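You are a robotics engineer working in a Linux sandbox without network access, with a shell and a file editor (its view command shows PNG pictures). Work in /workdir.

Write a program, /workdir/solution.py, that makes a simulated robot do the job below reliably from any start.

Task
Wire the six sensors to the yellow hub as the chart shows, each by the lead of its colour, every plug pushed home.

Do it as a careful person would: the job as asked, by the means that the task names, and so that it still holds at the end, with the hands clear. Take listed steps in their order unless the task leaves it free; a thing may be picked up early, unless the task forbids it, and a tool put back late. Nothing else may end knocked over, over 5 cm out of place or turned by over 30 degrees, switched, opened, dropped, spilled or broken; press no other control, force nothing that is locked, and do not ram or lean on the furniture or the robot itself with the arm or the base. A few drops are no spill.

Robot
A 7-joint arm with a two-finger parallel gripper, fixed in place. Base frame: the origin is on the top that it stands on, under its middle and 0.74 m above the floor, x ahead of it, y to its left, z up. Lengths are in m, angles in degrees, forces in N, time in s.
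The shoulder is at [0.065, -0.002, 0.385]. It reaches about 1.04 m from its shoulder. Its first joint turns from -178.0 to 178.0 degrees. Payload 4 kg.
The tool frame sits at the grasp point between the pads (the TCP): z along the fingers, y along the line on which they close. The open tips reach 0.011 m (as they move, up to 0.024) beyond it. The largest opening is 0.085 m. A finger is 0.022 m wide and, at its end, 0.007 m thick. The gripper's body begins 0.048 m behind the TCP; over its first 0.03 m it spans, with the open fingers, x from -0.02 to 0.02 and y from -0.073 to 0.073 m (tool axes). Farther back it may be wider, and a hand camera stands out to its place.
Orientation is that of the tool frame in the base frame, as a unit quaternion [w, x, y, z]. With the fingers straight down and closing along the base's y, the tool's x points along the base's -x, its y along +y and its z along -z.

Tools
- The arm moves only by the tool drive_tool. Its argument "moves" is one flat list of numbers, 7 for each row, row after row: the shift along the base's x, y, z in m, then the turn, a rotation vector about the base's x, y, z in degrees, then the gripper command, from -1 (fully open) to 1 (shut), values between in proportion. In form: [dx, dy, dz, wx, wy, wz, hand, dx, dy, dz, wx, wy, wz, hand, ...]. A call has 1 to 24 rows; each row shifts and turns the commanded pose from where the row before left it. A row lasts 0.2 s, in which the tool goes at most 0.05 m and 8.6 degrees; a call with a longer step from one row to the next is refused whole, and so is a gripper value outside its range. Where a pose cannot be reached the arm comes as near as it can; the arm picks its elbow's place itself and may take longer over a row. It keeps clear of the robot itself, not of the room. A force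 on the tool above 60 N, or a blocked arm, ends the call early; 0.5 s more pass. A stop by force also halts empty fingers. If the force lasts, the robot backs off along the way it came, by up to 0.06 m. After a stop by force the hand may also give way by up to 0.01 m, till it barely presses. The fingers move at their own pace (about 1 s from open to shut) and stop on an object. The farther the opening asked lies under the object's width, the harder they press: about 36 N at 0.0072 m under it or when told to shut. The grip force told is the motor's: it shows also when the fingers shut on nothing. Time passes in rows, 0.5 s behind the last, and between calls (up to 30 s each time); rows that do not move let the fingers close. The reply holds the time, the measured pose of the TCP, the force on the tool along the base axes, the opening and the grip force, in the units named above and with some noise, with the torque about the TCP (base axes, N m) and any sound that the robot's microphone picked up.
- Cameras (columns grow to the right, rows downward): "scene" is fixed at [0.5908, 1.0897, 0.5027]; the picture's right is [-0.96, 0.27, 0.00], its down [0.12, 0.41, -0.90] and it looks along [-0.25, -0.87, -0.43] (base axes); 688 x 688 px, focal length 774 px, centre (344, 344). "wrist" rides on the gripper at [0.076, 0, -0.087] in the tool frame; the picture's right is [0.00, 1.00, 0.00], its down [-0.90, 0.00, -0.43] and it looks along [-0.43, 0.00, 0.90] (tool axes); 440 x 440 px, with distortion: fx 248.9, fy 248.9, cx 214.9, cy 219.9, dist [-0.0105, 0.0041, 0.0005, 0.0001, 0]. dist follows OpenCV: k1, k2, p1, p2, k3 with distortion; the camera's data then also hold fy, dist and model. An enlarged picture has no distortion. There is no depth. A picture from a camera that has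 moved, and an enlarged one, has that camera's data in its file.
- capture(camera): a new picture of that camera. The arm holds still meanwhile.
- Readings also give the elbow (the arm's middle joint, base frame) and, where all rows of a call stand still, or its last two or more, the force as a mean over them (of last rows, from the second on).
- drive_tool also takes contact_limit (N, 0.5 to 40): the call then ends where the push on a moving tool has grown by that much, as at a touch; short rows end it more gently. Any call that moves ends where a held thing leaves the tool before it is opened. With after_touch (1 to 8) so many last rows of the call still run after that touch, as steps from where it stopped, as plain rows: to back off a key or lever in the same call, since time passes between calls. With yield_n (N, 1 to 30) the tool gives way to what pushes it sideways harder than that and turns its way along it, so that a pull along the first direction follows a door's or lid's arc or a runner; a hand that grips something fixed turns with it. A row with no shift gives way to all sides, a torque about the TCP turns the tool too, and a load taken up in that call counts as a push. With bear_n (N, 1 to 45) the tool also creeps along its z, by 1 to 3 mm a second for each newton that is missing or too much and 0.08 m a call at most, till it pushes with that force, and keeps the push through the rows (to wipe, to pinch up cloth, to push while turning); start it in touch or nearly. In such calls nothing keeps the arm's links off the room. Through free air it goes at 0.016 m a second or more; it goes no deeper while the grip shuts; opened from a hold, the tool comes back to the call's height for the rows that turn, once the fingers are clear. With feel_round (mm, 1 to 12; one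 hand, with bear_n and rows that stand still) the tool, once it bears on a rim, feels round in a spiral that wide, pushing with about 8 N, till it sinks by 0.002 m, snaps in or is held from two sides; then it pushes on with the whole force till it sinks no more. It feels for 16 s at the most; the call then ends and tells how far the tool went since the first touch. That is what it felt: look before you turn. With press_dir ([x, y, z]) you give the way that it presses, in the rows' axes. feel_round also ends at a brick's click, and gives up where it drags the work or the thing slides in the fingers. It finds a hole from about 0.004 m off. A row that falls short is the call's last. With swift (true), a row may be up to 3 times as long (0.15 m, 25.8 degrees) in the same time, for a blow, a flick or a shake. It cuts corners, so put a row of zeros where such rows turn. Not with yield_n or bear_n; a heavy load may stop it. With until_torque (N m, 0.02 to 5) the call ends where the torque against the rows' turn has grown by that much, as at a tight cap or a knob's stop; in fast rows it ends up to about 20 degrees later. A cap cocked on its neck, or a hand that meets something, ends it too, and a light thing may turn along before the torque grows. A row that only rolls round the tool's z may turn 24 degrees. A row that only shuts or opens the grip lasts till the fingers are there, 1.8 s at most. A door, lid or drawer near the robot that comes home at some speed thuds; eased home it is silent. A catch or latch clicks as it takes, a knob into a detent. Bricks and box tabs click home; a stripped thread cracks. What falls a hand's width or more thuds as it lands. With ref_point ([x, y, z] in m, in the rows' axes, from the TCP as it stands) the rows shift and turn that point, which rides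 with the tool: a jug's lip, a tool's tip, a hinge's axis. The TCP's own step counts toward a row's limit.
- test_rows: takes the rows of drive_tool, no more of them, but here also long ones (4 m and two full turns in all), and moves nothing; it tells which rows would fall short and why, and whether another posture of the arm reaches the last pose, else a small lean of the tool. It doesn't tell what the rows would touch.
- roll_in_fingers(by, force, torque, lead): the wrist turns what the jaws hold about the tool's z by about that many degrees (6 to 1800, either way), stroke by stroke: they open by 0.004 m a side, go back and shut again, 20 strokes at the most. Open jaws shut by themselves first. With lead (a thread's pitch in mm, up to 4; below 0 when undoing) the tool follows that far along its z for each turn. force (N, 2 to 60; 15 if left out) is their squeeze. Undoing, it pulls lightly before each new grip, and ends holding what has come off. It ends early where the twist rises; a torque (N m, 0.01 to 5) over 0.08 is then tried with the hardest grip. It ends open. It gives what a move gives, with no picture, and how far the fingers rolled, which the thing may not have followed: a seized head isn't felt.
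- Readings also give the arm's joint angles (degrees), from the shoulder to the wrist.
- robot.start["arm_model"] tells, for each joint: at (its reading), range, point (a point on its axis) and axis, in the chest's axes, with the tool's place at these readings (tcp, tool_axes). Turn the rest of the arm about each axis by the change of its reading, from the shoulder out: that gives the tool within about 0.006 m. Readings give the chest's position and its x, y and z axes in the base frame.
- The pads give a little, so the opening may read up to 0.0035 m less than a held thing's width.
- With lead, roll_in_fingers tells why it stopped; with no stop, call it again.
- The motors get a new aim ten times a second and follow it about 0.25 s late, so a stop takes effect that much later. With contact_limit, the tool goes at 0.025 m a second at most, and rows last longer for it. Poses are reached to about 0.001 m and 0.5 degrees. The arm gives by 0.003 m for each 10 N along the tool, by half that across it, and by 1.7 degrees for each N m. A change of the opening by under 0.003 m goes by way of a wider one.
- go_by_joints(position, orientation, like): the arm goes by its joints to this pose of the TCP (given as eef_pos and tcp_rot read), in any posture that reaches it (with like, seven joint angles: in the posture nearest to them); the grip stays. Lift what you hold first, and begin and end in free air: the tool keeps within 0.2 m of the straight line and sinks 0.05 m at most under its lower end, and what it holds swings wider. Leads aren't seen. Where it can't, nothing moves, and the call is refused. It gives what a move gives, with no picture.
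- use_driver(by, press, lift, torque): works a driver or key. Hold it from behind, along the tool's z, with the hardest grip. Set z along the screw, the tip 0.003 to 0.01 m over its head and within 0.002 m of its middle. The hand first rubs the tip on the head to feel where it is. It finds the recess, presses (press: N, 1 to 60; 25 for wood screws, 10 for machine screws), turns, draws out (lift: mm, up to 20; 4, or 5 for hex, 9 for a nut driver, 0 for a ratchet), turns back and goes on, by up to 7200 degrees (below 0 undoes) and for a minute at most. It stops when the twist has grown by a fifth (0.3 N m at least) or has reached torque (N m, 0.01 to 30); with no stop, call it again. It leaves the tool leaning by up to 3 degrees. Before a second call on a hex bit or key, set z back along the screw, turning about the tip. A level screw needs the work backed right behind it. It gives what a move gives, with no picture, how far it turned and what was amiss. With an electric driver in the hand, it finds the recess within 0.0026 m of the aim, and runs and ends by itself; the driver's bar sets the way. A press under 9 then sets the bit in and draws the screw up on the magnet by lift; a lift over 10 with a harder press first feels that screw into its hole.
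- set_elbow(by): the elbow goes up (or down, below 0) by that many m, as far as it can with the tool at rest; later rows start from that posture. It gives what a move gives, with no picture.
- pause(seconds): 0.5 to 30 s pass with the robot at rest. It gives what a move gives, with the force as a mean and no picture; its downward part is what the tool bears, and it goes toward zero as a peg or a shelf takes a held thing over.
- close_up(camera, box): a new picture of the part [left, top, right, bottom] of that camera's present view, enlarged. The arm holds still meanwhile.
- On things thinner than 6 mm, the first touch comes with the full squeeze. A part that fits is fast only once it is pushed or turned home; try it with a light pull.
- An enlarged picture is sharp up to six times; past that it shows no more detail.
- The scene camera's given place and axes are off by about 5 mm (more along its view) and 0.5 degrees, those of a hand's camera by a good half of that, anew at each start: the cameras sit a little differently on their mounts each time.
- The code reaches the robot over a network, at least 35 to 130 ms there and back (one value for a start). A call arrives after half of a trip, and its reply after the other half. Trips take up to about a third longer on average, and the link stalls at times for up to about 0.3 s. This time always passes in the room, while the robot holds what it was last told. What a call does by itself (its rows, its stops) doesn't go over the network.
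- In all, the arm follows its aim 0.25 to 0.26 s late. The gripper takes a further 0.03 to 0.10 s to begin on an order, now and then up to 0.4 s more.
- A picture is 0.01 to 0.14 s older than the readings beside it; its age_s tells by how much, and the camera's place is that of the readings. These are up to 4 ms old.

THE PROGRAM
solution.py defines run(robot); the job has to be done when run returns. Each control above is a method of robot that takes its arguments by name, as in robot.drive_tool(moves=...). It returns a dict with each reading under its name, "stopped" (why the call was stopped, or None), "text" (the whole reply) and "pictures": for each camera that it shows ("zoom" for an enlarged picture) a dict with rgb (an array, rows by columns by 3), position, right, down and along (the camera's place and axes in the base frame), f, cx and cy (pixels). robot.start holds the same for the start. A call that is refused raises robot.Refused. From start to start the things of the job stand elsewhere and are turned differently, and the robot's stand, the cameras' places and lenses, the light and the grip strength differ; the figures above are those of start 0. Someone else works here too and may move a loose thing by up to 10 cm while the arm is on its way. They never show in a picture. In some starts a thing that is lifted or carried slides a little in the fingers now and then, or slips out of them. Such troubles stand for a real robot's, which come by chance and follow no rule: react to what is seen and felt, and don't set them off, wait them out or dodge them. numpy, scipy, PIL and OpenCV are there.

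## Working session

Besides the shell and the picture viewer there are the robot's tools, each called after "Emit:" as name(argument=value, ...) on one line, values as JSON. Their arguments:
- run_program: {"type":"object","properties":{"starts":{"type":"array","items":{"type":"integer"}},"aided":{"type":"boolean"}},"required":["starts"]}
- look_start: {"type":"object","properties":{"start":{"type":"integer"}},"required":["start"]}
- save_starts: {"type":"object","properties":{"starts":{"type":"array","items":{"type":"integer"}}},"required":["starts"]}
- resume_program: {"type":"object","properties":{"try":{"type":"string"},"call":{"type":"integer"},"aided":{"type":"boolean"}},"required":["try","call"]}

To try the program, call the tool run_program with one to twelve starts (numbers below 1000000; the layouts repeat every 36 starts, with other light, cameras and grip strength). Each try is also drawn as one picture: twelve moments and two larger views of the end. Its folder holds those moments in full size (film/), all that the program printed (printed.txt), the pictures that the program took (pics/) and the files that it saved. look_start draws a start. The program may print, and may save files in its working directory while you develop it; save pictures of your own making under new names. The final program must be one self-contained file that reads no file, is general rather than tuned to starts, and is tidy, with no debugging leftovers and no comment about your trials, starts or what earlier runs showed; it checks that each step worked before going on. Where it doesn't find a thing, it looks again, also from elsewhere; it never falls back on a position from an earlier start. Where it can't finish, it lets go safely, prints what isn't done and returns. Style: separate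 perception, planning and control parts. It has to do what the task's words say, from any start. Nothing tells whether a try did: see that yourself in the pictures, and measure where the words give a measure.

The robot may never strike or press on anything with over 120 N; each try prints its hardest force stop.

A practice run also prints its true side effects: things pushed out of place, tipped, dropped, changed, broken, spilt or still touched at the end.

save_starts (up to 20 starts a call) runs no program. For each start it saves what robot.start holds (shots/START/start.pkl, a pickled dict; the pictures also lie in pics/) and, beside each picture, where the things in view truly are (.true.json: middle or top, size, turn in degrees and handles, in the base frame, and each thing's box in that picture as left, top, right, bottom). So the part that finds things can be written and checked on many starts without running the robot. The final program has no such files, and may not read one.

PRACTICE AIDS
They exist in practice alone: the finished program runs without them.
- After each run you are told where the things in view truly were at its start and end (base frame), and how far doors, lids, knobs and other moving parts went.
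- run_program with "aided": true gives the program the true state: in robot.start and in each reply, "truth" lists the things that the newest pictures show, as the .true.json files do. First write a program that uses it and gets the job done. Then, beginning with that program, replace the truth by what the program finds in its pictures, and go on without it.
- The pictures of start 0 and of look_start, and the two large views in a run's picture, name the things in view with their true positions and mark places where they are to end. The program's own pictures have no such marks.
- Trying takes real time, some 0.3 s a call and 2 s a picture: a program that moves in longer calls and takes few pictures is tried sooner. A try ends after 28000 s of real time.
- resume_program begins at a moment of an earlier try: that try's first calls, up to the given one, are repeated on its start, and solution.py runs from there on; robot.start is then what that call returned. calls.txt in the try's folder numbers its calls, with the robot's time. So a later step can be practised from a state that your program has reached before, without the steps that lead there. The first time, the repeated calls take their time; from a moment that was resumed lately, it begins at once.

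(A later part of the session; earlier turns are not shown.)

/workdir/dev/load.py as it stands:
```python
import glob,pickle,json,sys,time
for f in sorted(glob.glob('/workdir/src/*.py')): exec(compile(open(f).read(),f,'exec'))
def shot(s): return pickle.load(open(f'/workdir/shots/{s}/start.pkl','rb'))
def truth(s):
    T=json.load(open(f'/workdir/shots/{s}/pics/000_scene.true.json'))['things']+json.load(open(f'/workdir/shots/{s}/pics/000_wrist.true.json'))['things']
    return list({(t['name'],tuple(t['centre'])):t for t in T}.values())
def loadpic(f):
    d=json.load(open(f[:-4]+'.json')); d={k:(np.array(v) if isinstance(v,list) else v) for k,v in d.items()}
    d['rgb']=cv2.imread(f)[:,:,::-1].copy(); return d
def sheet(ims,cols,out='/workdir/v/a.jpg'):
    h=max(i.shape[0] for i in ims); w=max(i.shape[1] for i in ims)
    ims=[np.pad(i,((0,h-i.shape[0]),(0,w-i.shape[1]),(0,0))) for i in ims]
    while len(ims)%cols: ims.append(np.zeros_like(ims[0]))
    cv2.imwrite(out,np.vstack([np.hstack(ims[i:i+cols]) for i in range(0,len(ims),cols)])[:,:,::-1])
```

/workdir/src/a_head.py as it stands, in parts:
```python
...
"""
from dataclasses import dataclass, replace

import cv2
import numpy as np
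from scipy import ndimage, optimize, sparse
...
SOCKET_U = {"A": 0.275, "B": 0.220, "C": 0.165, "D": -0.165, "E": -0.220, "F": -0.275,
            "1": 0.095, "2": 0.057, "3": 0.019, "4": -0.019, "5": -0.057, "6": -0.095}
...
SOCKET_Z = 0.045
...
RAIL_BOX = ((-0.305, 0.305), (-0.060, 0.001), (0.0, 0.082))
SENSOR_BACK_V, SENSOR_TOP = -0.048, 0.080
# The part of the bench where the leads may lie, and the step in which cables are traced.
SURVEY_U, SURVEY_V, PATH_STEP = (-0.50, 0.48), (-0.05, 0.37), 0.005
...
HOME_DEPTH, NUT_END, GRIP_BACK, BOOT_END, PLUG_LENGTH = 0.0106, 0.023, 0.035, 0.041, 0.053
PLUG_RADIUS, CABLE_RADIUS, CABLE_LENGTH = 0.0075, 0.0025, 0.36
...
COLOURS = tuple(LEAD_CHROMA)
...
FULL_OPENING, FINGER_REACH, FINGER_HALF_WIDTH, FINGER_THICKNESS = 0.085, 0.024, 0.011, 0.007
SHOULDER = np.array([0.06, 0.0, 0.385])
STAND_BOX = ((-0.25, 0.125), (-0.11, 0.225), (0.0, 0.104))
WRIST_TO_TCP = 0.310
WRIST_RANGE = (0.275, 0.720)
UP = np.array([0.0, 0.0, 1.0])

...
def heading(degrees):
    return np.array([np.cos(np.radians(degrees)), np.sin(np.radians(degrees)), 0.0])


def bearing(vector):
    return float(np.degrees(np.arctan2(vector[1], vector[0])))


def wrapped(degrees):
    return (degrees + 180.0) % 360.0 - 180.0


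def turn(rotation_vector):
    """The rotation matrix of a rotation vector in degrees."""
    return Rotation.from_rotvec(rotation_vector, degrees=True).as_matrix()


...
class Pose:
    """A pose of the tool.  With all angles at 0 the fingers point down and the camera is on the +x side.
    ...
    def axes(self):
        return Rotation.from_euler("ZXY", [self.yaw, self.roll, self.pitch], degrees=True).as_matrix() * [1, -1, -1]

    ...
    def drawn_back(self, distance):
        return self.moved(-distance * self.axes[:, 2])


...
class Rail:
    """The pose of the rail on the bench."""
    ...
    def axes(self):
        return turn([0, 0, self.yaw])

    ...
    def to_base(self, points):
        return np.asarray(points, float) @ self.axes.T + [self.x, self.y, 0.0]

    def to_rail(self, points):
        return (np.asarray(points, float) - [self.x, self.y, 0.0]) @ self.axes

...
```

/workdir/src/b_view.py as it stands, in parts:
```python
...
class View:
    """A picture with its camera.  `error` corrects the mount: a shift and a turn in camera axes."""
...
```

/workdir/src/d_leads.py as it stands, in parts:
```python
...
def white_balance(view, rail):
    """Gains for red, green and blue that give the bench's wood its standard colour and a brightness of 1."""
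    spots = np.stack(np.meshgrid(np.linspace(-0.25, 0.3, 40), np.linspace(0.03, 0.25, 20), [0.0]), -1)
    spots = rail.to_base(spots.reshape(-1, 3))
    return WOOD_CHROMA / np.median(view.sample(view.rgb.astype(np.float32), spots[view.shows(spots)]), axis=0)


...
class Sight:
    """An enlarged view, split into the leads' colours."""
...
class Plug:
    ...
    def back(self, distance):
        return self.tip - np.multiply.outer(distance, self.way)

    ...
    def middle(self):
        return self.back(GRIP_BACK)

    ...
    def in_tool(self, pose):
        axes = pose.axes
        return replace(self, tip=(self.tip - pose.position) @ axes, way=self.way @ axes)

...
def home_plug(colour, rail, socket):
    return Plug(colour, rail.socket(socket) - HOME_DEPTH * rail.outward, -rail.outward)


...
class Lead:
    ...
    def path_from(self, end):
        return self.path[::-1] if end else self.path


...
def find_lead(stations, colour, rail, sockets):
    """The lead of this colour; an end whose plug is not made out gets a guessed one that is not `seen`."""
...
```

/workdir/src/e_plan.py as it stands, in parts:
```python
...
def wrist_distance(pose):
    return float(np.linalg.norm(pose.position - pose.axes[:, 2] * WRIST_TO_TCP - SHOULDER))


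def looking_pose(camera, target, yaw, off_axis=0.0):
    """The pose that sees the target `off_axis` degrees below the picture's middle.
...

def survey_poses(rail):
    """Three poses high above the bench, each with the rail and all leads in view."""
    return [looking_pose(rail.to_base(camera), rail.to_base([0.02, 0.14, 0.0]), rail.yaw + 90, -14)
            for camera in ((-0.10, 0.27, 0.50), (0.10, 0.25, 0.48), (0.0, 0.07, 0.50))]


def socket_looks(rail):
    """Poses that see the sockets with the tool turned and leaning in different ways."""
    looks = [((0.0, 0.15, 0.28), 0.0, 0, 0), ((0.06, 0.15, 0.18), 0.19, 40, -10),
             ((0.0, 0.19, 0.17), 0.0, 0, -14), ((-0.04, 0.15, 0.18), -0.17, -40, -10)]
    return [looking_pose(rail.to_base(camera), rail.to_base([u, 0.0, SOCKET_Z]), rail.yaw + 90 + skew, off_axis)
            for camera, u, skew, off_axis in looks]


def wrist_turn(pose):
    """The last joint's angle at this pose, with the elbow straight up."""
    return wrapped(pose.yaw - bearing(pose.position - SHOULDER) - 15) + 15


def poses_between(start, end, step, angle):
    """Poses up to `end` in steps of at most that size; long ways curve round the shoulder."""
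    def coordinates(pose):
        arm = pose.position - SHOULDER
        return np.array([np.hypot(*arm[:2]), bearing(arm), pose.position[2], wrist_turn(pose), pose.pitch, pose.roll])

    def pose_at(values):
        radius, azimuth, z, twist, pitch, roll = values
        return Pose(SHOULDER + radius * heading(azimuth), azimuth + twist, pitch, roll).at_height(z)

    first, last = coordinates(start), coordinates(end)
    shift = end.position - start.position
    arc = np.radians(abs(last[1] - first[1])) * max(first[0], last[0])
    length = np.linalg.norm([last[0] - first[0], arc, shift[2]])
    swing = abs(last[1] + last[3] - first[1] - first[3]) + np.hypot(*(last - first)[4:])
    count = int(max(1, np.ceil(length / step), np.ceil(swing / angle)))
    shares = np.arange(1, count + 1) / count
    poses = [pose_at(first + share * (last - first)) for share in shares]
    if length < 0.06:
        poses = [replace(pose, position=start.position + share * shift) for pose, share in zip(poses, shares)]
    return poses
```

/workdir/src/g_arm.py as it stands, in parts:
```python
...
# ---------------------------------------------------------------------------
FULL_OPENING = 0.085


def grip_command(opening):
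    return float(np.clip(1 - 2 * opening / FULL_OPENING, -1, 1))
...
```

```bash
cd /workdir && python3 - <<'E'
p='/workdir/src/e_plan.py'; s=open(p).read()
a=s.index('def survey_poses'); b=s.index('def socket_looks')
s=s[:a]+'''def survey_poses(rail):
    """Four poses high above the bench; every part of it is in view from two of them at least."""
    cameras = ((-0.15, 0.09, 0.46), (0.12, 0.08, 0.46), (0.12, 0.26, 0.44), (-0.15, 0.28, 0.46))
    return [looking_pose(rail.to_base(camera), rail.to_base([0.8 * camera[0], 0.14, 0.0]), rail.yaw + 90, -13)
            for camera in cameras]


def chart_looks(rail):
    """Poses that see the chart behind the hub."""
    return [looking_pose(rail.to_base(camera), rail.to_base([0.0, -0.15, 0.16]), rail.yaw + 90, -16)
            for camera in ((-0.03, 0.12, 0.40), (-0.08, 0.16, 0.38), (0.0, 0.08, 0.46))]


def search_poses():
    """Poses that look over the bench all round the robot."""
    return [looking_pose(0.36 * heading(azimuth) + 0.52 * UP, 0.50 * heading(azimuth), azimuth + 90, -12)
            for azimuth in (60, 20, -20, -60, -100, 100, 140)]


'''+s[b:]
s=s.replace('''def poses_between''','''def reachable(pose):
    return WRIST_RANGE[0] <= wrist_distance(pose) <= WRIST_RANGE[1] and abs(wrist_turn(pose)) <= WRIST_TURN


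def within_reach(pose):
    """The pose, shifted towards or from the shoulder if it is near the limits of the arm's reach."""
    for _ in range(4):
        distance = wrist_distance(pose)
        excess = distance - np.clip(distance, WRIST_RANGE[0] + 0.005, WRIST_RANGE[1] - 0.005)
        pose = pose.moved(-excess * heading(bearing(pose.position - SHOULDER)))
    return pose


def poses_between''')
open(p,'w').write(s)
p='/workdir/src/a_head.py'; s=open(p).read()
s=s.replace("WRIST_RANGE = (0.275, 0.720)\n","WRIST_RANGE, WRIST_TURN = (0.275, 0.720), 165\n").replace("from dataclasses import dataclass, replace\n","from dataclasses import dataclass, replace\nfrom functools import lru_cache\nfrom itertools import product\n")
s=s.replace("SENSOR_BACK_V,","BEYOND_BOXES = (((-0.6, 0.6), (-0.4, -0.095), (0.0, 0.35)), ((0.425, 0.7), (0.06, 0.3), (0.0, 0.15)))\nSENSOR_BACK_V,")
open(p,'w').write(s)
p='/workdir/src/g_arm.py'; s=open(p).read()
s=s.replace("FULL_OPENING = 0.085\n\n\n","")
open(p,'w').write(s)
E
cat > src/f_moves.py <<'E'
# ---------------------------------------------------------------------------
# Planning: room for the hand
# ---------------------------------------------------------------------------
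RELEASE_OPENING = 0.023


@lru_cache(maxsize=None)
def hand_points(opening):
    """Points on the outside of the gripper, its camera and its counterweight, in the tool frame."""
    half = opening / 2
    z, x, y = np.array([(-0.068, 0.014, 0.062 + 0.3 * half), (-0.030, 0.014, half + 0.033),
                        (-0.021, 0.014, half + 0.028), (-0.013, 0.011, half + 0.016), (0.008, 0.011, half + 0.013),
                        (FINGER_REACH, FINGER_HALF_WIDTH, half + FINGER_THICKNESS)]).T
    fingers = [(across * np.interp(level, z, x), side * np.interp(level, z, y), level)
               for level in np.linspace(z[0], z[-1], 20) for across in (-1, 0, 1) for side in (-1, 1)]
    links = product((-0.02, 0.02), (-half - 0.012, 0.0, half + 0.012), np.linspace(-0.06, -0.016, 5))
    body = [radius * heading(angle) + level * UP for angle in range(0, 360, 30)
            for radius, level in ((0.036, -0.068), (0.039, -0.10), (0.047, -0.15), (0.047, -0.22))]
    boxes = (((0.062, 0.098), (-0.013, 0.013), (-0.112, -0.082)), ((-0.060, -0.038), (-0.022, 0.022), (-0.113, -0.078)))
    return np.vstack([fingers, list(links), body, *map(box_corners, boxes)])


def box_distance(points, box):
    low, high = np.array(box).T
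    return np.linalg.norm(np.maximum(0, np.maximum(low - points, points - high)), axis=-1)


class Bench:
    """The result of a survey, and what it leaves room for."""

    def __init__(self, rail, wiring, leads):
        self.rail, self.wiring, self.leads = rail, wiring, leads
        self.plugs = [(plug, socket) for lead in leads for plug, socket in zip(lead.ends, lead.sockets)]
        parts = [(lead.colour, lead.cable, CABLE_RADIUS) for lead in leads]
        for plug, _ in self.plugs:
            parts += [(plug.colour, plug.back(np.linspace(0.016, 0.038, 6)), PLUG_RADIUS),
                      (plug.colour, plug.back(np.array([0.003, 0.008, 0.044, 0.049])), 0.0045)]
        self.points = np.vstack([points for _, points, _ in parts])
        self.colours = np.concatenate([[colour] * len(points) for colour, points, _ in parts])
        self.radii = np.concatenate([[radius] * len(points) for _, points, radius in parts])

    def depth_short(self, plug):
        """How far a plug in a socket is from being home."""
        return self.rail.to_rail(plug.tip)[1] + HOME_DEPTH

    def hand_gap(self, pose, opening, own=None):
        """The distance from the hand to the nearest fixed thing or plug in a socket, other than `own`."""
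        points = pose.position + hand_points(opening) @ pose.axes.T
        local = self.rail.to_rail(points)
        gaps = [box_distance(points, STAND_BOX) - 0.008, box_distance(local, RAIL_BOX)]
        gaps += [box_distance(local, box) for box in BEYOND_BOXES]
        for _, socket in self.plugs:
            if socket and socket != own:
                axis = ((SOCKET_U[socket],) * 2, (0.0, 0.036), (SOCKET_Z,) * 2)
                gaps.append(box_distance(local, axis) - PLUG_RADIUS)
        return np.min(gaps)

    def fits(self, pose, opening, own=None):
        return reachable(pose) and self.hand_gap(pose, opening, own) > 0.002

    def fingers_free(self, pose, opening, colour):
        """Whether nothing but the lead to be gripped lies under or between the fingers."""
        x, y, z = ((self.points - pose.position) @ pose.axes).T
        gripped = (self.colours == colour) & (np.abs(y) < 0.008)
        return not np.any(~gripped & (np.abs(x) < FINGER_HALF_WIDTH + self.radii) & (z - self.radii < FINGER_REACH)
                          & (np.abs(y) < opening / 2 + FINGER_THICKNESS + self.radii + 0.0005))

    def awkwardness(self, colour, middles, ways):
        """For each place and direction of a plug, how hard it would be to grip there (0 if easy)."""
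        u, v, _ = self.rail.to_rail(middles).T
        radius = np.linalg.norm((middles - SHOULDER)[:, :2], axis=1)
        rail_gap = np.hypot(np.maximum(np.abs(u) - RAIL_BOX[0][1], 0) * 2, np.maximum(v, 0))
        others = cKDTree(np.vstack([self.points[self.colours != colour, :2], [9.0, 9.0]]))
        crowd = np.min([others.query((middles + along * ways)[:, :2])[0] for along in (-0.012, 0, 0.012, 0.028)], axis=0)
        excesses = [(0.035 + 0.045 * np.abs(ways @ self.rail.axes[:, 0]) - rail_gap) / 0.02, (0.030 - crowd) / 0.012,
                    (radius - 0.73) / 0.05, (0.27 - radius) / 0.04, (v - 0.26) / 0.015, (u - 0.36) / 0.02,
                    (0.10 - box_distance(middles, STAND_BOX)) / 0.03, (0.01 - v) / 0.02]
        for _, socket in self.plugs:
            if socket:
                excesses.append((0.055 - np.hypot(u - SOCKET_U[socket], np.maximum(v - 0.04, 0))) / 0.02)
        return np.maximum(excesses, 0).sum(0)


# ---------------------------------------------------------------------------
# Planning: grips
# ---------------------------------------------------------------------------
@dataclass
class Grip:
    """A way to take hold of a lead at `spot`, where it has this radius and runs along `way`."""
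    spot: np.ndarray
    way: np.ndarray
    radius: float
    pose: Pose
    opening: float
    cost: float


def grip_styles(spot, way, radius):
    """Tool poses that pinch the lead at the spot, each with its cost, the best first.

    The tool may lean along the lead for reach, lean sideways to clear the rail, have its camera on
    either side, and stay above cables that lie on the bench; all that costs depth of bite.
    """
    on_plug = radius > CABLE_RADIUS
    leans, rolls = ((0, 8, 15, 21), (0, 7, -7, 13, -13, 18, -18)) if on_plug else ((0, 6), (0, 6, -6))
    floors = (0.0006, 0.0052) if on_plug else (0.0,)
    styles = []
    for flipped, lean, roll, floor in product((False, True), leans, rolls, floors):
        pitch, bank = np.radians([lean, abs(roll)])
        drop = FINGER_HALF_WIDTH * np.sin(pitch) * np.cos(bank) + (radius + FINGER_THICKNESS) * np.sin(bank)
        bite = min((spot[2] - floor - drop) / (np.cos(pitch) * np.cos(bank)), 0.007)
        if bite >= (0.002 if on_plug else 0.0012):
            centre = spot + way * (0.0002 * lean if on_plug else 0.0)
            pose = Pose(centre, bearing(-way) + 180 * flipped, -lean if flipped else lean, roll)
            cost = 2 * ((0.007 - bite) / 0.0047) ** 2 + 0.02 * (lean + abs(roll)) + 0.4 * flipped
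            styles.append((cost, pose.drawn_back(FINGER_REACH - bite)))
    return sorted(styles, key=lambda style: style[0])


def grips_at(bench, colour, spot, way, radius, own=None):
    """The grips at this spot for which the arm has reach and the hand has room, the best first."""
    for cost, pose in grip_styles(spot, way, radius):
        if not (reachable(pose) and reachable(pose.drawn_back(0.03))):
            continue
        for gap in (0.006, 0.0035):
            opening = 2 * (radius + gap)
            if (bench.fingers_free(pose, opening, colour) and bench.fits(pose, opening, own)
                    and bench.hand_gap(pose.drawn_back(0.03), opening, own) > 0.002):
                yield Grip(spot, way, radius, pose, opening, cost + 50 * (0.006 - gap))
                break


def settled(plug):
    """The plug, put level on the bench if that is where it seems to lie."""
    if plug.middle[2] > PLUG_RADIUS + 0.002 or abs(plug.way[2]) > 0.2:
        return plug
    way = heading(bearing(plug.way))
    return replace(plug, tip=plug.middle * [1, 1, 0] + PLUG_RADIUS * UP + GRIP_BACK * way, way=way)


def socket_pose(bench, hold, socket, roll):
    """The tool pose in which the held plug (given in the tool frame) is home in the socket."""
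    flipped = hold.way[0] > 0
    pose = Pose(np.zeros(3), bench.rail.yaw + 90 + 180 * flipped, np.degrees(np.arctan(-hold.way[2] / hold.way[0])), roll)
    return pose.moved(home_plug(hold.colour, bench.rail, socket).tip - pose.axes @ hold.tip)


def socket_roll(bench, hold, socket):
    """The least roll about the plug's axis at which the socket is in reach, or None."""
    for roll in sorted(range(-36, 37, 4), key=abs):
        home = socket_pose(bench, hold, socket, roll)
        before = home.moved(bench.rail.outward * 0.025)
        if all(map(reachable, (before, before.moved(0.06 * UP)))) and bench.fits(home, RELEASE_OPENING, socket):
            return roll
    return None


def swing_between(start, end):
    """How far the tool turns about the vertical on its way between the poses."""
    return (wrist_turn(end) + bearing(end.position - SHOULDER)) - (wrist_turn(start) + bearing(start.position - SHOULDER))


# ---------------------------------------------------------------------------
# Planning: the next step
# ---------------------------------------------------------------------------
@dataclass
class Step:
    """connect: put the plug in the socket.  shift: lift the lead to `goal`.  rake: press on it and draw it there."""
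    kind: str
    plug: Plug
    grip: Grip
    goal: Pose
    cost: float
    socket: str = None
    in_socket: bool = False


def connect_step(bench, plug, socket, in_socket=False):
    """The best way to bring this plug home in the socket, or None."""
    plug, best = settled(plug), None
    for grip in grips_at(bench, plug.colour, plug.middle, plug.way, PLUG_RADIUS, socket if in_socket else None):
        if best and grip.cost > best.cost:
            break
        hold = plug.in_tool(grip.pose)
        roll = grip.pose.roll if in_socket else socket_roll(bench, hold, socket)
        if roll is not None:
            goal = socket_pose(bench, hold, socket, roll)
            cost = grip.cost + 0.01 * abs(roll) + 0.03 * max(0, abs(goal.pitch) - 12)
            if abs(swing_between(grip.pose, goal)) < 185 and (not best or cost < best.cost):
                best = Step("connect", plug, grip, goal, cost, socket, in_socket)
    return best


def loop_cost(bench, lead):
    """How much the lead, once plugged in at both ends, would bar the way to other leads' loose plugs."""
    first, second = (SOCKET_U[socket] for socket in bench.wiring[lead.colour])
    depth, t = 0.26 - 0.46 * abs(first - second), np.linspace(0, 1, 40)
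    loop = np.column_stack([first + (second - first) * t * t * (3 - 2 * t), 0.043 + depth * 3 * t * (1 - t)])
    cost = 0.0
    for plug, socket in bench.plugs:
        if not socket and plug.colour != lead.colour:
            place = bench.rail.to_rail(plug.middle)[:2]
            cost += np.clip((0.045 - np.linalg.norm(loop - place, axis=1).min()) / 0.02, 0, 1)
            cost += min(first, second) - 0.06 < place[0] < max(first, second) + 0.06 and place[1] < 0.085
    return cost


def trailing_cost(bench, lead, end, socket):
    """How badly the lead's other end would come to lie if this end went into the socket first."""
    plug, other = lead.ends[end], lead.ends[1 - end]
    other_socket = next(name for name in bench.wiring[lead.colour] if name != socket)
    crossed = ((other.middle - plug.middle) @ bench.rail.axes[:, 0]) * (SOCKET_U[other_socket] - SOCKET_U[socket]) < 0
    pivot = bench.rail.socket(socket) * [1, 1, 0] + 0.085 * bench.rail.outward
    way, distance = heading(bearing(other.middle - pivot)), np.linalg.norm(other.middle - pivot)
    pushed = max(0.0, 0.31 - distance)
    place = pivot + way * (0.31 - 0.3 * pushed)
    return 6 * crossed + 25 * pushed + 0.4 * min(bench.awkwardness(lead.colour, place[None], way[None])[0], 5)


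def connect_steps(bench, lead):
    for end, (plug, stuck_in) in enumerate(zip(lead.ends, lead.sockets)):
        if stuck_in or not plug.seen:
            continue
        for socket in bench.wiring[lead.colour]:
            if socket not in lead.sockets:
                step = connect_step(bench, plug, socket)
                if step:
                    yield replace(step, cost=step.cost + (0 if any(lead.sockets) else trailing_cost(bench, lead, end, socket)))


def handles(lead, end):
    """Spots by which this end can be moved: distance from its plug's middle, spot, way towards the tip, radius."""
    plug, other, path = lead.ends[end], lead.ends[1 - end], lead.path_from(end)
    offset = PLUG_LENGTH - GRIP_BACK
    if plug.seen:
        yield 0.0, settled(plug).middle, settled(plug).way, PLUG_RADIUS
    for index in range(4, len(path) - 8):
        if index % (2 if index < 18 else 6) == 0 and np.linalg.norm(lead.cable - path[index], axis=1).min() < 0.004:
            spot = path[index] if path[index, 2] > 0.005 else path[index] * [1, 1, 0] + CABLE_RADIUS * UP
            yield offset + index * PATH_STEP, spot, heading(bearing(path[index - 2] - path[index + 2])), CABLE_RADIUS
    if other.seen and not lead.sockets[1 - end]:
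        yield 2 * offset + CABLE_LENGTH, settled(other).middle, -settled(other).way, PLUG_RADIUS


def shift_options(lead, end, distance, spot, way):
    """Moves of a handle (shift, turn), each with the plug's expected middle and direction after it."""
    plug, path = lead.ends[end], lead.path_from(end)
    options = []
    if distance < 0.11:
        for spin in (0, 30, -30, 60, -60):
            lever, new_way = turn([0, 0, spin]) @ (plug.middle - spot), turn([0, 0, spin]) @ plug.way
            options += [(length * heading(angle), spin, spot + length * heading(angle) + lever, new_way)
                        for length in (0.025, 0.05, 0.08, 0.12) for angle in range(0, 360, 30)]
    for length in (0.05, 0.08, 0.12):
        index = int((length - PLUG_LENGTH + GRIP_BACK) / PATH_STEP)
        if length < distance and index + 3 < len(path):
            options.append((-length * heading(bearing(way)), 0, path[index], heading(bearing(path[index - 3] - path[index + 3]))))
    return options


def slack_cost(bench, lead, end, distance, spot, shifts):
    """What shifts of a handle cost by pulling at the lead's other end or pushing it about."""
    anchor = lead.ends[1 - end].back(PLUG_LENGTH)
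    spans = np.linalg.norm(spot + shifts - anchor, axis=1)
    rest = CABLE_LENGTH + PLUG_LENGTH - GRIP_BACK - distance
    if lead.sockets[1 - end]:
        return np.where(spans > max(rest - 0.04, np.linalg.norm(spot - anchor) - 0.01), np.inf, 0.0)
    moved = np.abs(spans - np.linalg.norm(spot - anchor)) if rest > 0 else np.linalg.norm(shifts, axis=1)
    ways = np.tile(lead.ends[1 - end].way, (len(shifts), 1))
    places = lead.ends[1 - end].middle + (ways * (ways * shifts).sum(1, keepdims=True) if rest > 0 else shifts)
    before = bench.awkwardness(lead.colour, lead.ends[1 - end].middle[None], ways[:1])
    return 3 * moved + 0.4 * np.maximum(bench.awkwardness(lead.colour, places, ways) - before, 0)


def shift_steps(bench, lead, end):
    """Ways to lift the lead by some handle and lay it down so that this end's plug can be gripped."""
    plug = lead.ends[end]
    for distance, spot, way, radius in handles(lead, end):
        options = shift_options(lead, end, distance, spot, way)
        outward = way if distance < CABLE_LENGTH else -way
        grips = list(islice(grips_at(bench, lead.colour, spot, outward, radius), 3)) if options else []
        if not grips:
            continue
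        shifts, spins, middles, ways = map(np.array, zip(*options))
        costs = (bench.awkwardness(lead.colour, middles, ways) + slack_cost(bench, lead, end, distance, spot, shifts)
                 + 4 * np.linalg.norm(shifts, axis=1) + np.abs(spins) / 120 + 6 * min(distance, 0.1)
                 + np.maximum(bench.rail.to_rail(spot + shifts)[:, 1] - 0.26, 0) / 0.01
                 + 3 * (np.linalg.norm((middles - plug.middle)[:, :2], axis=1) < 0.02))
        for choice, grip in product(np.argsort(costs)[:25], grips):
            target = (spot + shifts[choice]) * [1, 1, 0] + UP * max(radius + 0.002, min(spot[2], 0.012))
            goal = replace(grip.pose, yaw=grip.pose.yaw + spins[choice],
                           position=target + turn([0, 0, spins[choice]]) @ (grip.pose.position - spot))
            if np.isfinite(costs[choice]) and abs(swing_between(grip.pose, goal)) < 90 and bench.fits(goal, grip.opening):
                yield Step("shift", plug, grip, goal, 2.5 + 0.4 * grip.cost + costs[choice])
                break


def rake_steps(bench, lead, end):
    """Ways to draw this end away from the rail with the shut fingers, where there is no room to grip it."""
    plug, rail = lead.ends[end], bench.rail
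    for distance, spot, way, radius in handles(lead, end):
        v = rail.to_rail(spot)[1]
        if distance > 0.13 or not 0.012 < v < 0.07 or spot[2] > 0.015 or abs(way @ rail.outward) > 0.7:
            continue
        tip = spot + rail.outward * (max(0.0235, v - radius - 0.014) - v) + radius * UP
        for roll in (0, 10, -10, 20, -20):
            pose = Pose(tip, rail.yaw + 90, 0.0, roll).drawn_back(FINGER_REACH)
            goals = [pose.moved(rail.outward * (target - v)) for target in (0.075, 0.09, 0.105)]
            if bench.fits(pose, 0.0) and bench.fits(goals[-1], 0.0):
                shifts = np.array([goal.position - pose.position for goal in goals])
                costs = bench.awkwardness(lead.colour, plug.middle + shifts, np.tile(plug.way, (3, 1)))
                cost = 4 + 0.5 * costs.min() + 10 * abs(distance - 0.04) + 40 * max(0, 0.025 - v) + 0.02 * abs(roll)
                yield Step("rake", plug, Grip(spot, way, radius, pose, 0.0, 0.0), goals[int(costs.argmin())], cost)
                break


def lead_cost(bench, lead):
    """Half-wired leads come first, then those near the rail, which later loops would bury."""
    if any(lead.sockets):
        return -3.0
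    return 16 * min(bench.rail.to_rail(plug.middle)[1] for plug in lead.ends) + 2 * loop_cost(bench, lead)


def plan_steps(bench, tried):
    """All useful next steps, the best first; one like those in `tried` costs more."""
    steps = []
    for lead in bench.leads:
        if not lead.ends or all(lead.sockets):
            continue
        own = list(connect_steps(bench, lead))
        if min((step.cost + repeat_cost(step, tried) for step in own), default=np.inf) > 2.5:
            for end, plug in enumerate(lead.ends):
                if not lead.sockets[end]:
                    awkward = bench.awkwardness(lead.colour, plug.middle[None], plug.way[None])[0]
                    moves = [*shift_steps(bench, lead, end), *rake_steps(bench, lead, end)]
                    easy = plug.seen and awkward < 0.5 and any(step.plug.tip @ plug.way > plug.tip @ plug.way - 0.01 for step in own)
                    own += [replace(step, cost=step.cost + 3 * easy) for step in moves]
        steps += [replace(step, cost=step.cost + lead_cost(bench, lead) + repeat_cost(step, tried)) for step in own]
    return sorted(steps, key=lambda step: step.cost)


def repeat_cost(step, tried):
    return sum(1.0 + 2.0 * (np.linalg.norm(step.grip.spot - earlier.grip.spot) < 0.012) for earlier in tried
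               if (earlier.kind, earlier.plug.colour) == (step.kind, step.plug.colour)
               and np.linalg.norm(step.plug.middle - earlier.plug.middle) < 0.03)


E
sed -i 's/from itertools import product/from itertools import islice, product/' src/a_head.py
cat > /tmp/a.py <<'E'
exec(open('/workdir/dev/load.py').read()); exec(open('/workdir/dev/plot.py').read())
W={'yellow':('A','3'),'green':('B','1'),'purple':('C','5'),'orange':('D','2'),'blue':('E','6'),'red':('F','4')}
for s in [0,29,18,34,15]:
    D=pickle.load(open(f'/workdir/runs/008_start{s}/data.pkl','rb')); rail=Rail(*D['rail']); e=D['err']
    gains=white_balance(View(D['first'],e),rail)
    st=[[Sight(View(p,e),gains) for p in ps] for ps in D['survey']]
    leads=[find_lead(st,c,rail,W[c]) for c in COLOURS]
    b=Bench(rail,W,leads); t=time.time()
    steps=plan_steps(b,[]); print(s,len(steps),round(time.time()-t,1))
    seen=set()
    for x in steps:
        k=(x.kind,x.plug.colour,round(x.plug.tip[0],2))
        if k not in seen and len(seen)<7: print('  ',say(x,rail))
        seen.add(k)
E
cat >> dev/plot.py <<'E'
def say(x,rail):
    g=x.grip; mm=lambda p:tuple(int(round(a*1000)) for a in rail.to_rail(p))
    return f"{x.kind} {x.plug.colour} plug{mm(x.plug.middle)[:2]} spot{mm(g.spot)} y{wrapped(g.pose.yaw-rail.yaw):.0f} p{g.pose.pitch:.0f} r{g.pose.roll:.0f} z{g.pose.position[2]*1000:.1f} o{g.opening*1000:.0f} -> {x.socket or mm(x.goal.position)[:2]} y{wrapped(x.goal.yaw-rail.yaw):.0f} r{x.goal.roll:.0f} cost {x.cost:.1f}"
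E
python3 /tmp/a.py
```

```text
0 68 0.5
   connect purple plug(-27, 54) spot(-27, 54, 8) y-0 p0 r-13 z27.2 o27 -> 5 y90 r0 cost 5.9
   rake blue plug(98, 26) spot(61, 28, 6) y90 p0 r0 z32.4 o0 -> (61, 86) y90 r0 cost 6.5
   connect yellow plug(199, 139) spot(199, 139, 8) y6 p0 r0 z24.6 o27 -> A y-90 r0 cost 7.2
   connect purple plug(365, 34) spot(365, 34, 8) y-3 p-8 r0 z25.9 o27 -> C y-90 r0 cost 9.4
   rake blue plug(-296, 37) spot(-228, 37, 2) y90 p0 r20 z27.6 o0 -> (-220, 61) y90 r20 cost 10.7
   connect orange plug(224, 208) spot(224, 208, 8) y-4 p0 r0 z24.6 o27 -> 2 y-90 r0 cost 11.5
   shift orange plug(-167, 238) spot(224, 208, 8) y-4 p0 r0 z24.6 o27 -> (304, 202) y-4 r0 cost 12.2
29 48 0.4
   connect blue plug(-174, 103) spot(-174, 103, 8) y-1 p0 r0 z24.6 o27 -> E y90 r0 cost 3.6
   connect red plug(32, 62) spot(32, 62, 8) y-169 p0 r7 z26.2 o27 -> 4 y90 r0 cost 5.7
   connect red plug(-360, 35) spot(-360, 35, 8) y4 p15 r0 z26.6 o27 -> F y90 r0 cost 6.0
   rake purple plug(-23, 10) spot(37, 13, 2) y90 p0 r0 z29.0 o0 -> (37, 86) y90 r0 cost 7.6
   rake purple plug(368, 31) spot(310, 34, 6) y90 p0 r-20 z31.0 o0 -> (302, 64) y90 r-20 cost 8.3
   connect blue plug(220, 96) spot(220, 96, 8) y179 p8 r0 z25.9 o27 -> 6 y90 r0 cost 9.6
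   shift green plug(-112, 265) spot(-112, 265, 8) y1 p0 r7 z26.2 o22 -> (-112, 143) y1 r7 cost 11.4
18 60 0.5
   shift blue plug(27, 54) spot(27, 54, 7) y-175 p0 r18 z27.9 o27 -> (26, 140) y-175 r18 cost 5.9
   rake blue plug(27, 54) spot(-12, 49, 2) y90 p0 r0 z29.0 o0 -> (-12, 88) y90 r0 cost 6.5
   connect blue plug(27, 54) spot(27, 54, 7) y-175 p0 r18 z27.9 o27 -> 6 y90 r0 cost 6.5
   rake blue plug(-365, 8) spot(-308, 15, 2) y90 p0 r0 z29.0 o0 -> (-308, 99) y90 r0 cost 6.7
   connect red plug(-207, 102) spot(-207, 102, 7) y-5 p0 r0 z24.6 o27 -> F y90 r0 cost 7.5
   shift green plug(-127, 275) spot(-127, 275, 7) y2 p0 r0 z24.6 o27 -> (-127, 250) y2 r0 cost 9.9
   shift blue plug(-365, 8) spot(27, 54, 7) y-175 p0 r18 z27.9 o27 -> (146, 70) y-175 r18 cost 10.0
34 56 0.6
   connect purple plug(192, 75) spot(192, 75, 8) y4 p0 r0 z24.6 o27 -> C y-90 r0 cost 6.1
   connect purple plug(-198, 41) spot(-198, 41, 8) y0 p0 r-18 z27.9 o27 -> 5 y90 r0 cost 8.5
   rake blue plug(102, 21) spot(60, 21, 8) y90 p0 r0 z34.4 o0 -> (60, 108) y90 r0 cost 9.0
   rake blue plug(-291, 24) spot(-253, 23, 7) y90 p0 r10 z33.4 o0 -> (-249, 75) y90 r10 cost 9.6
   shift red plug(-370, 136) spot(-355, 132, 10) y162 p-6 r6 z26.6 o17 -> (-313, 203) y162 r6 cost 10.4
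   rake red plug(5, 25) spot(5, 25, 14) y90 p0 r0 z45.1 o0 -> (5, 104) y90 r0 cost 11.3
   connect yellow plug(-80, 179) spot(-80, 179, 8) y-1 p0 r0 z24.6 o27 -> 3 y90 r0 cost 11.7
15 97 0.6
   rake blue plug(93, 22) spot(54, 34, 2) y90 p0 r0 z29.0 o0 -> (54, 95) y90 r0 cost 5.3
   shift blue plug(93, 22) spot(0, 50, 2) y-13 p0 r-6 z24.9 o12 -> (25, 96) y17 r-6 cost 5.4
   connect purple plug(227, 59) spot(227, 59, 8) y170 p0 r7 z26.2 o27 -> C y90 r0 cost 5.4
   shift blue plug(-296, 45) spot(-191, 53, 2) y7 p0 r-6 z24.9 o17 -> (-189, 175) y-53 r-6 cost 5.7
   connect purple plug(-161, 117) spot(-161, 117, 8) y-9 p0 r0 z24.6 o27 -> 5 y90 r0 cost 6.0
   rake blue plug(-296, 45) spot(-258, 47, 2) y90 p0 r20 z27.6 o0 -> (-250, 88) y90 r20 cost 6.2
   connect red plug(-258, 158) spot(-258, 158, 8) y-2 p0 r0 z24.6 o27 -> F y90 r24 cost 7.9
```

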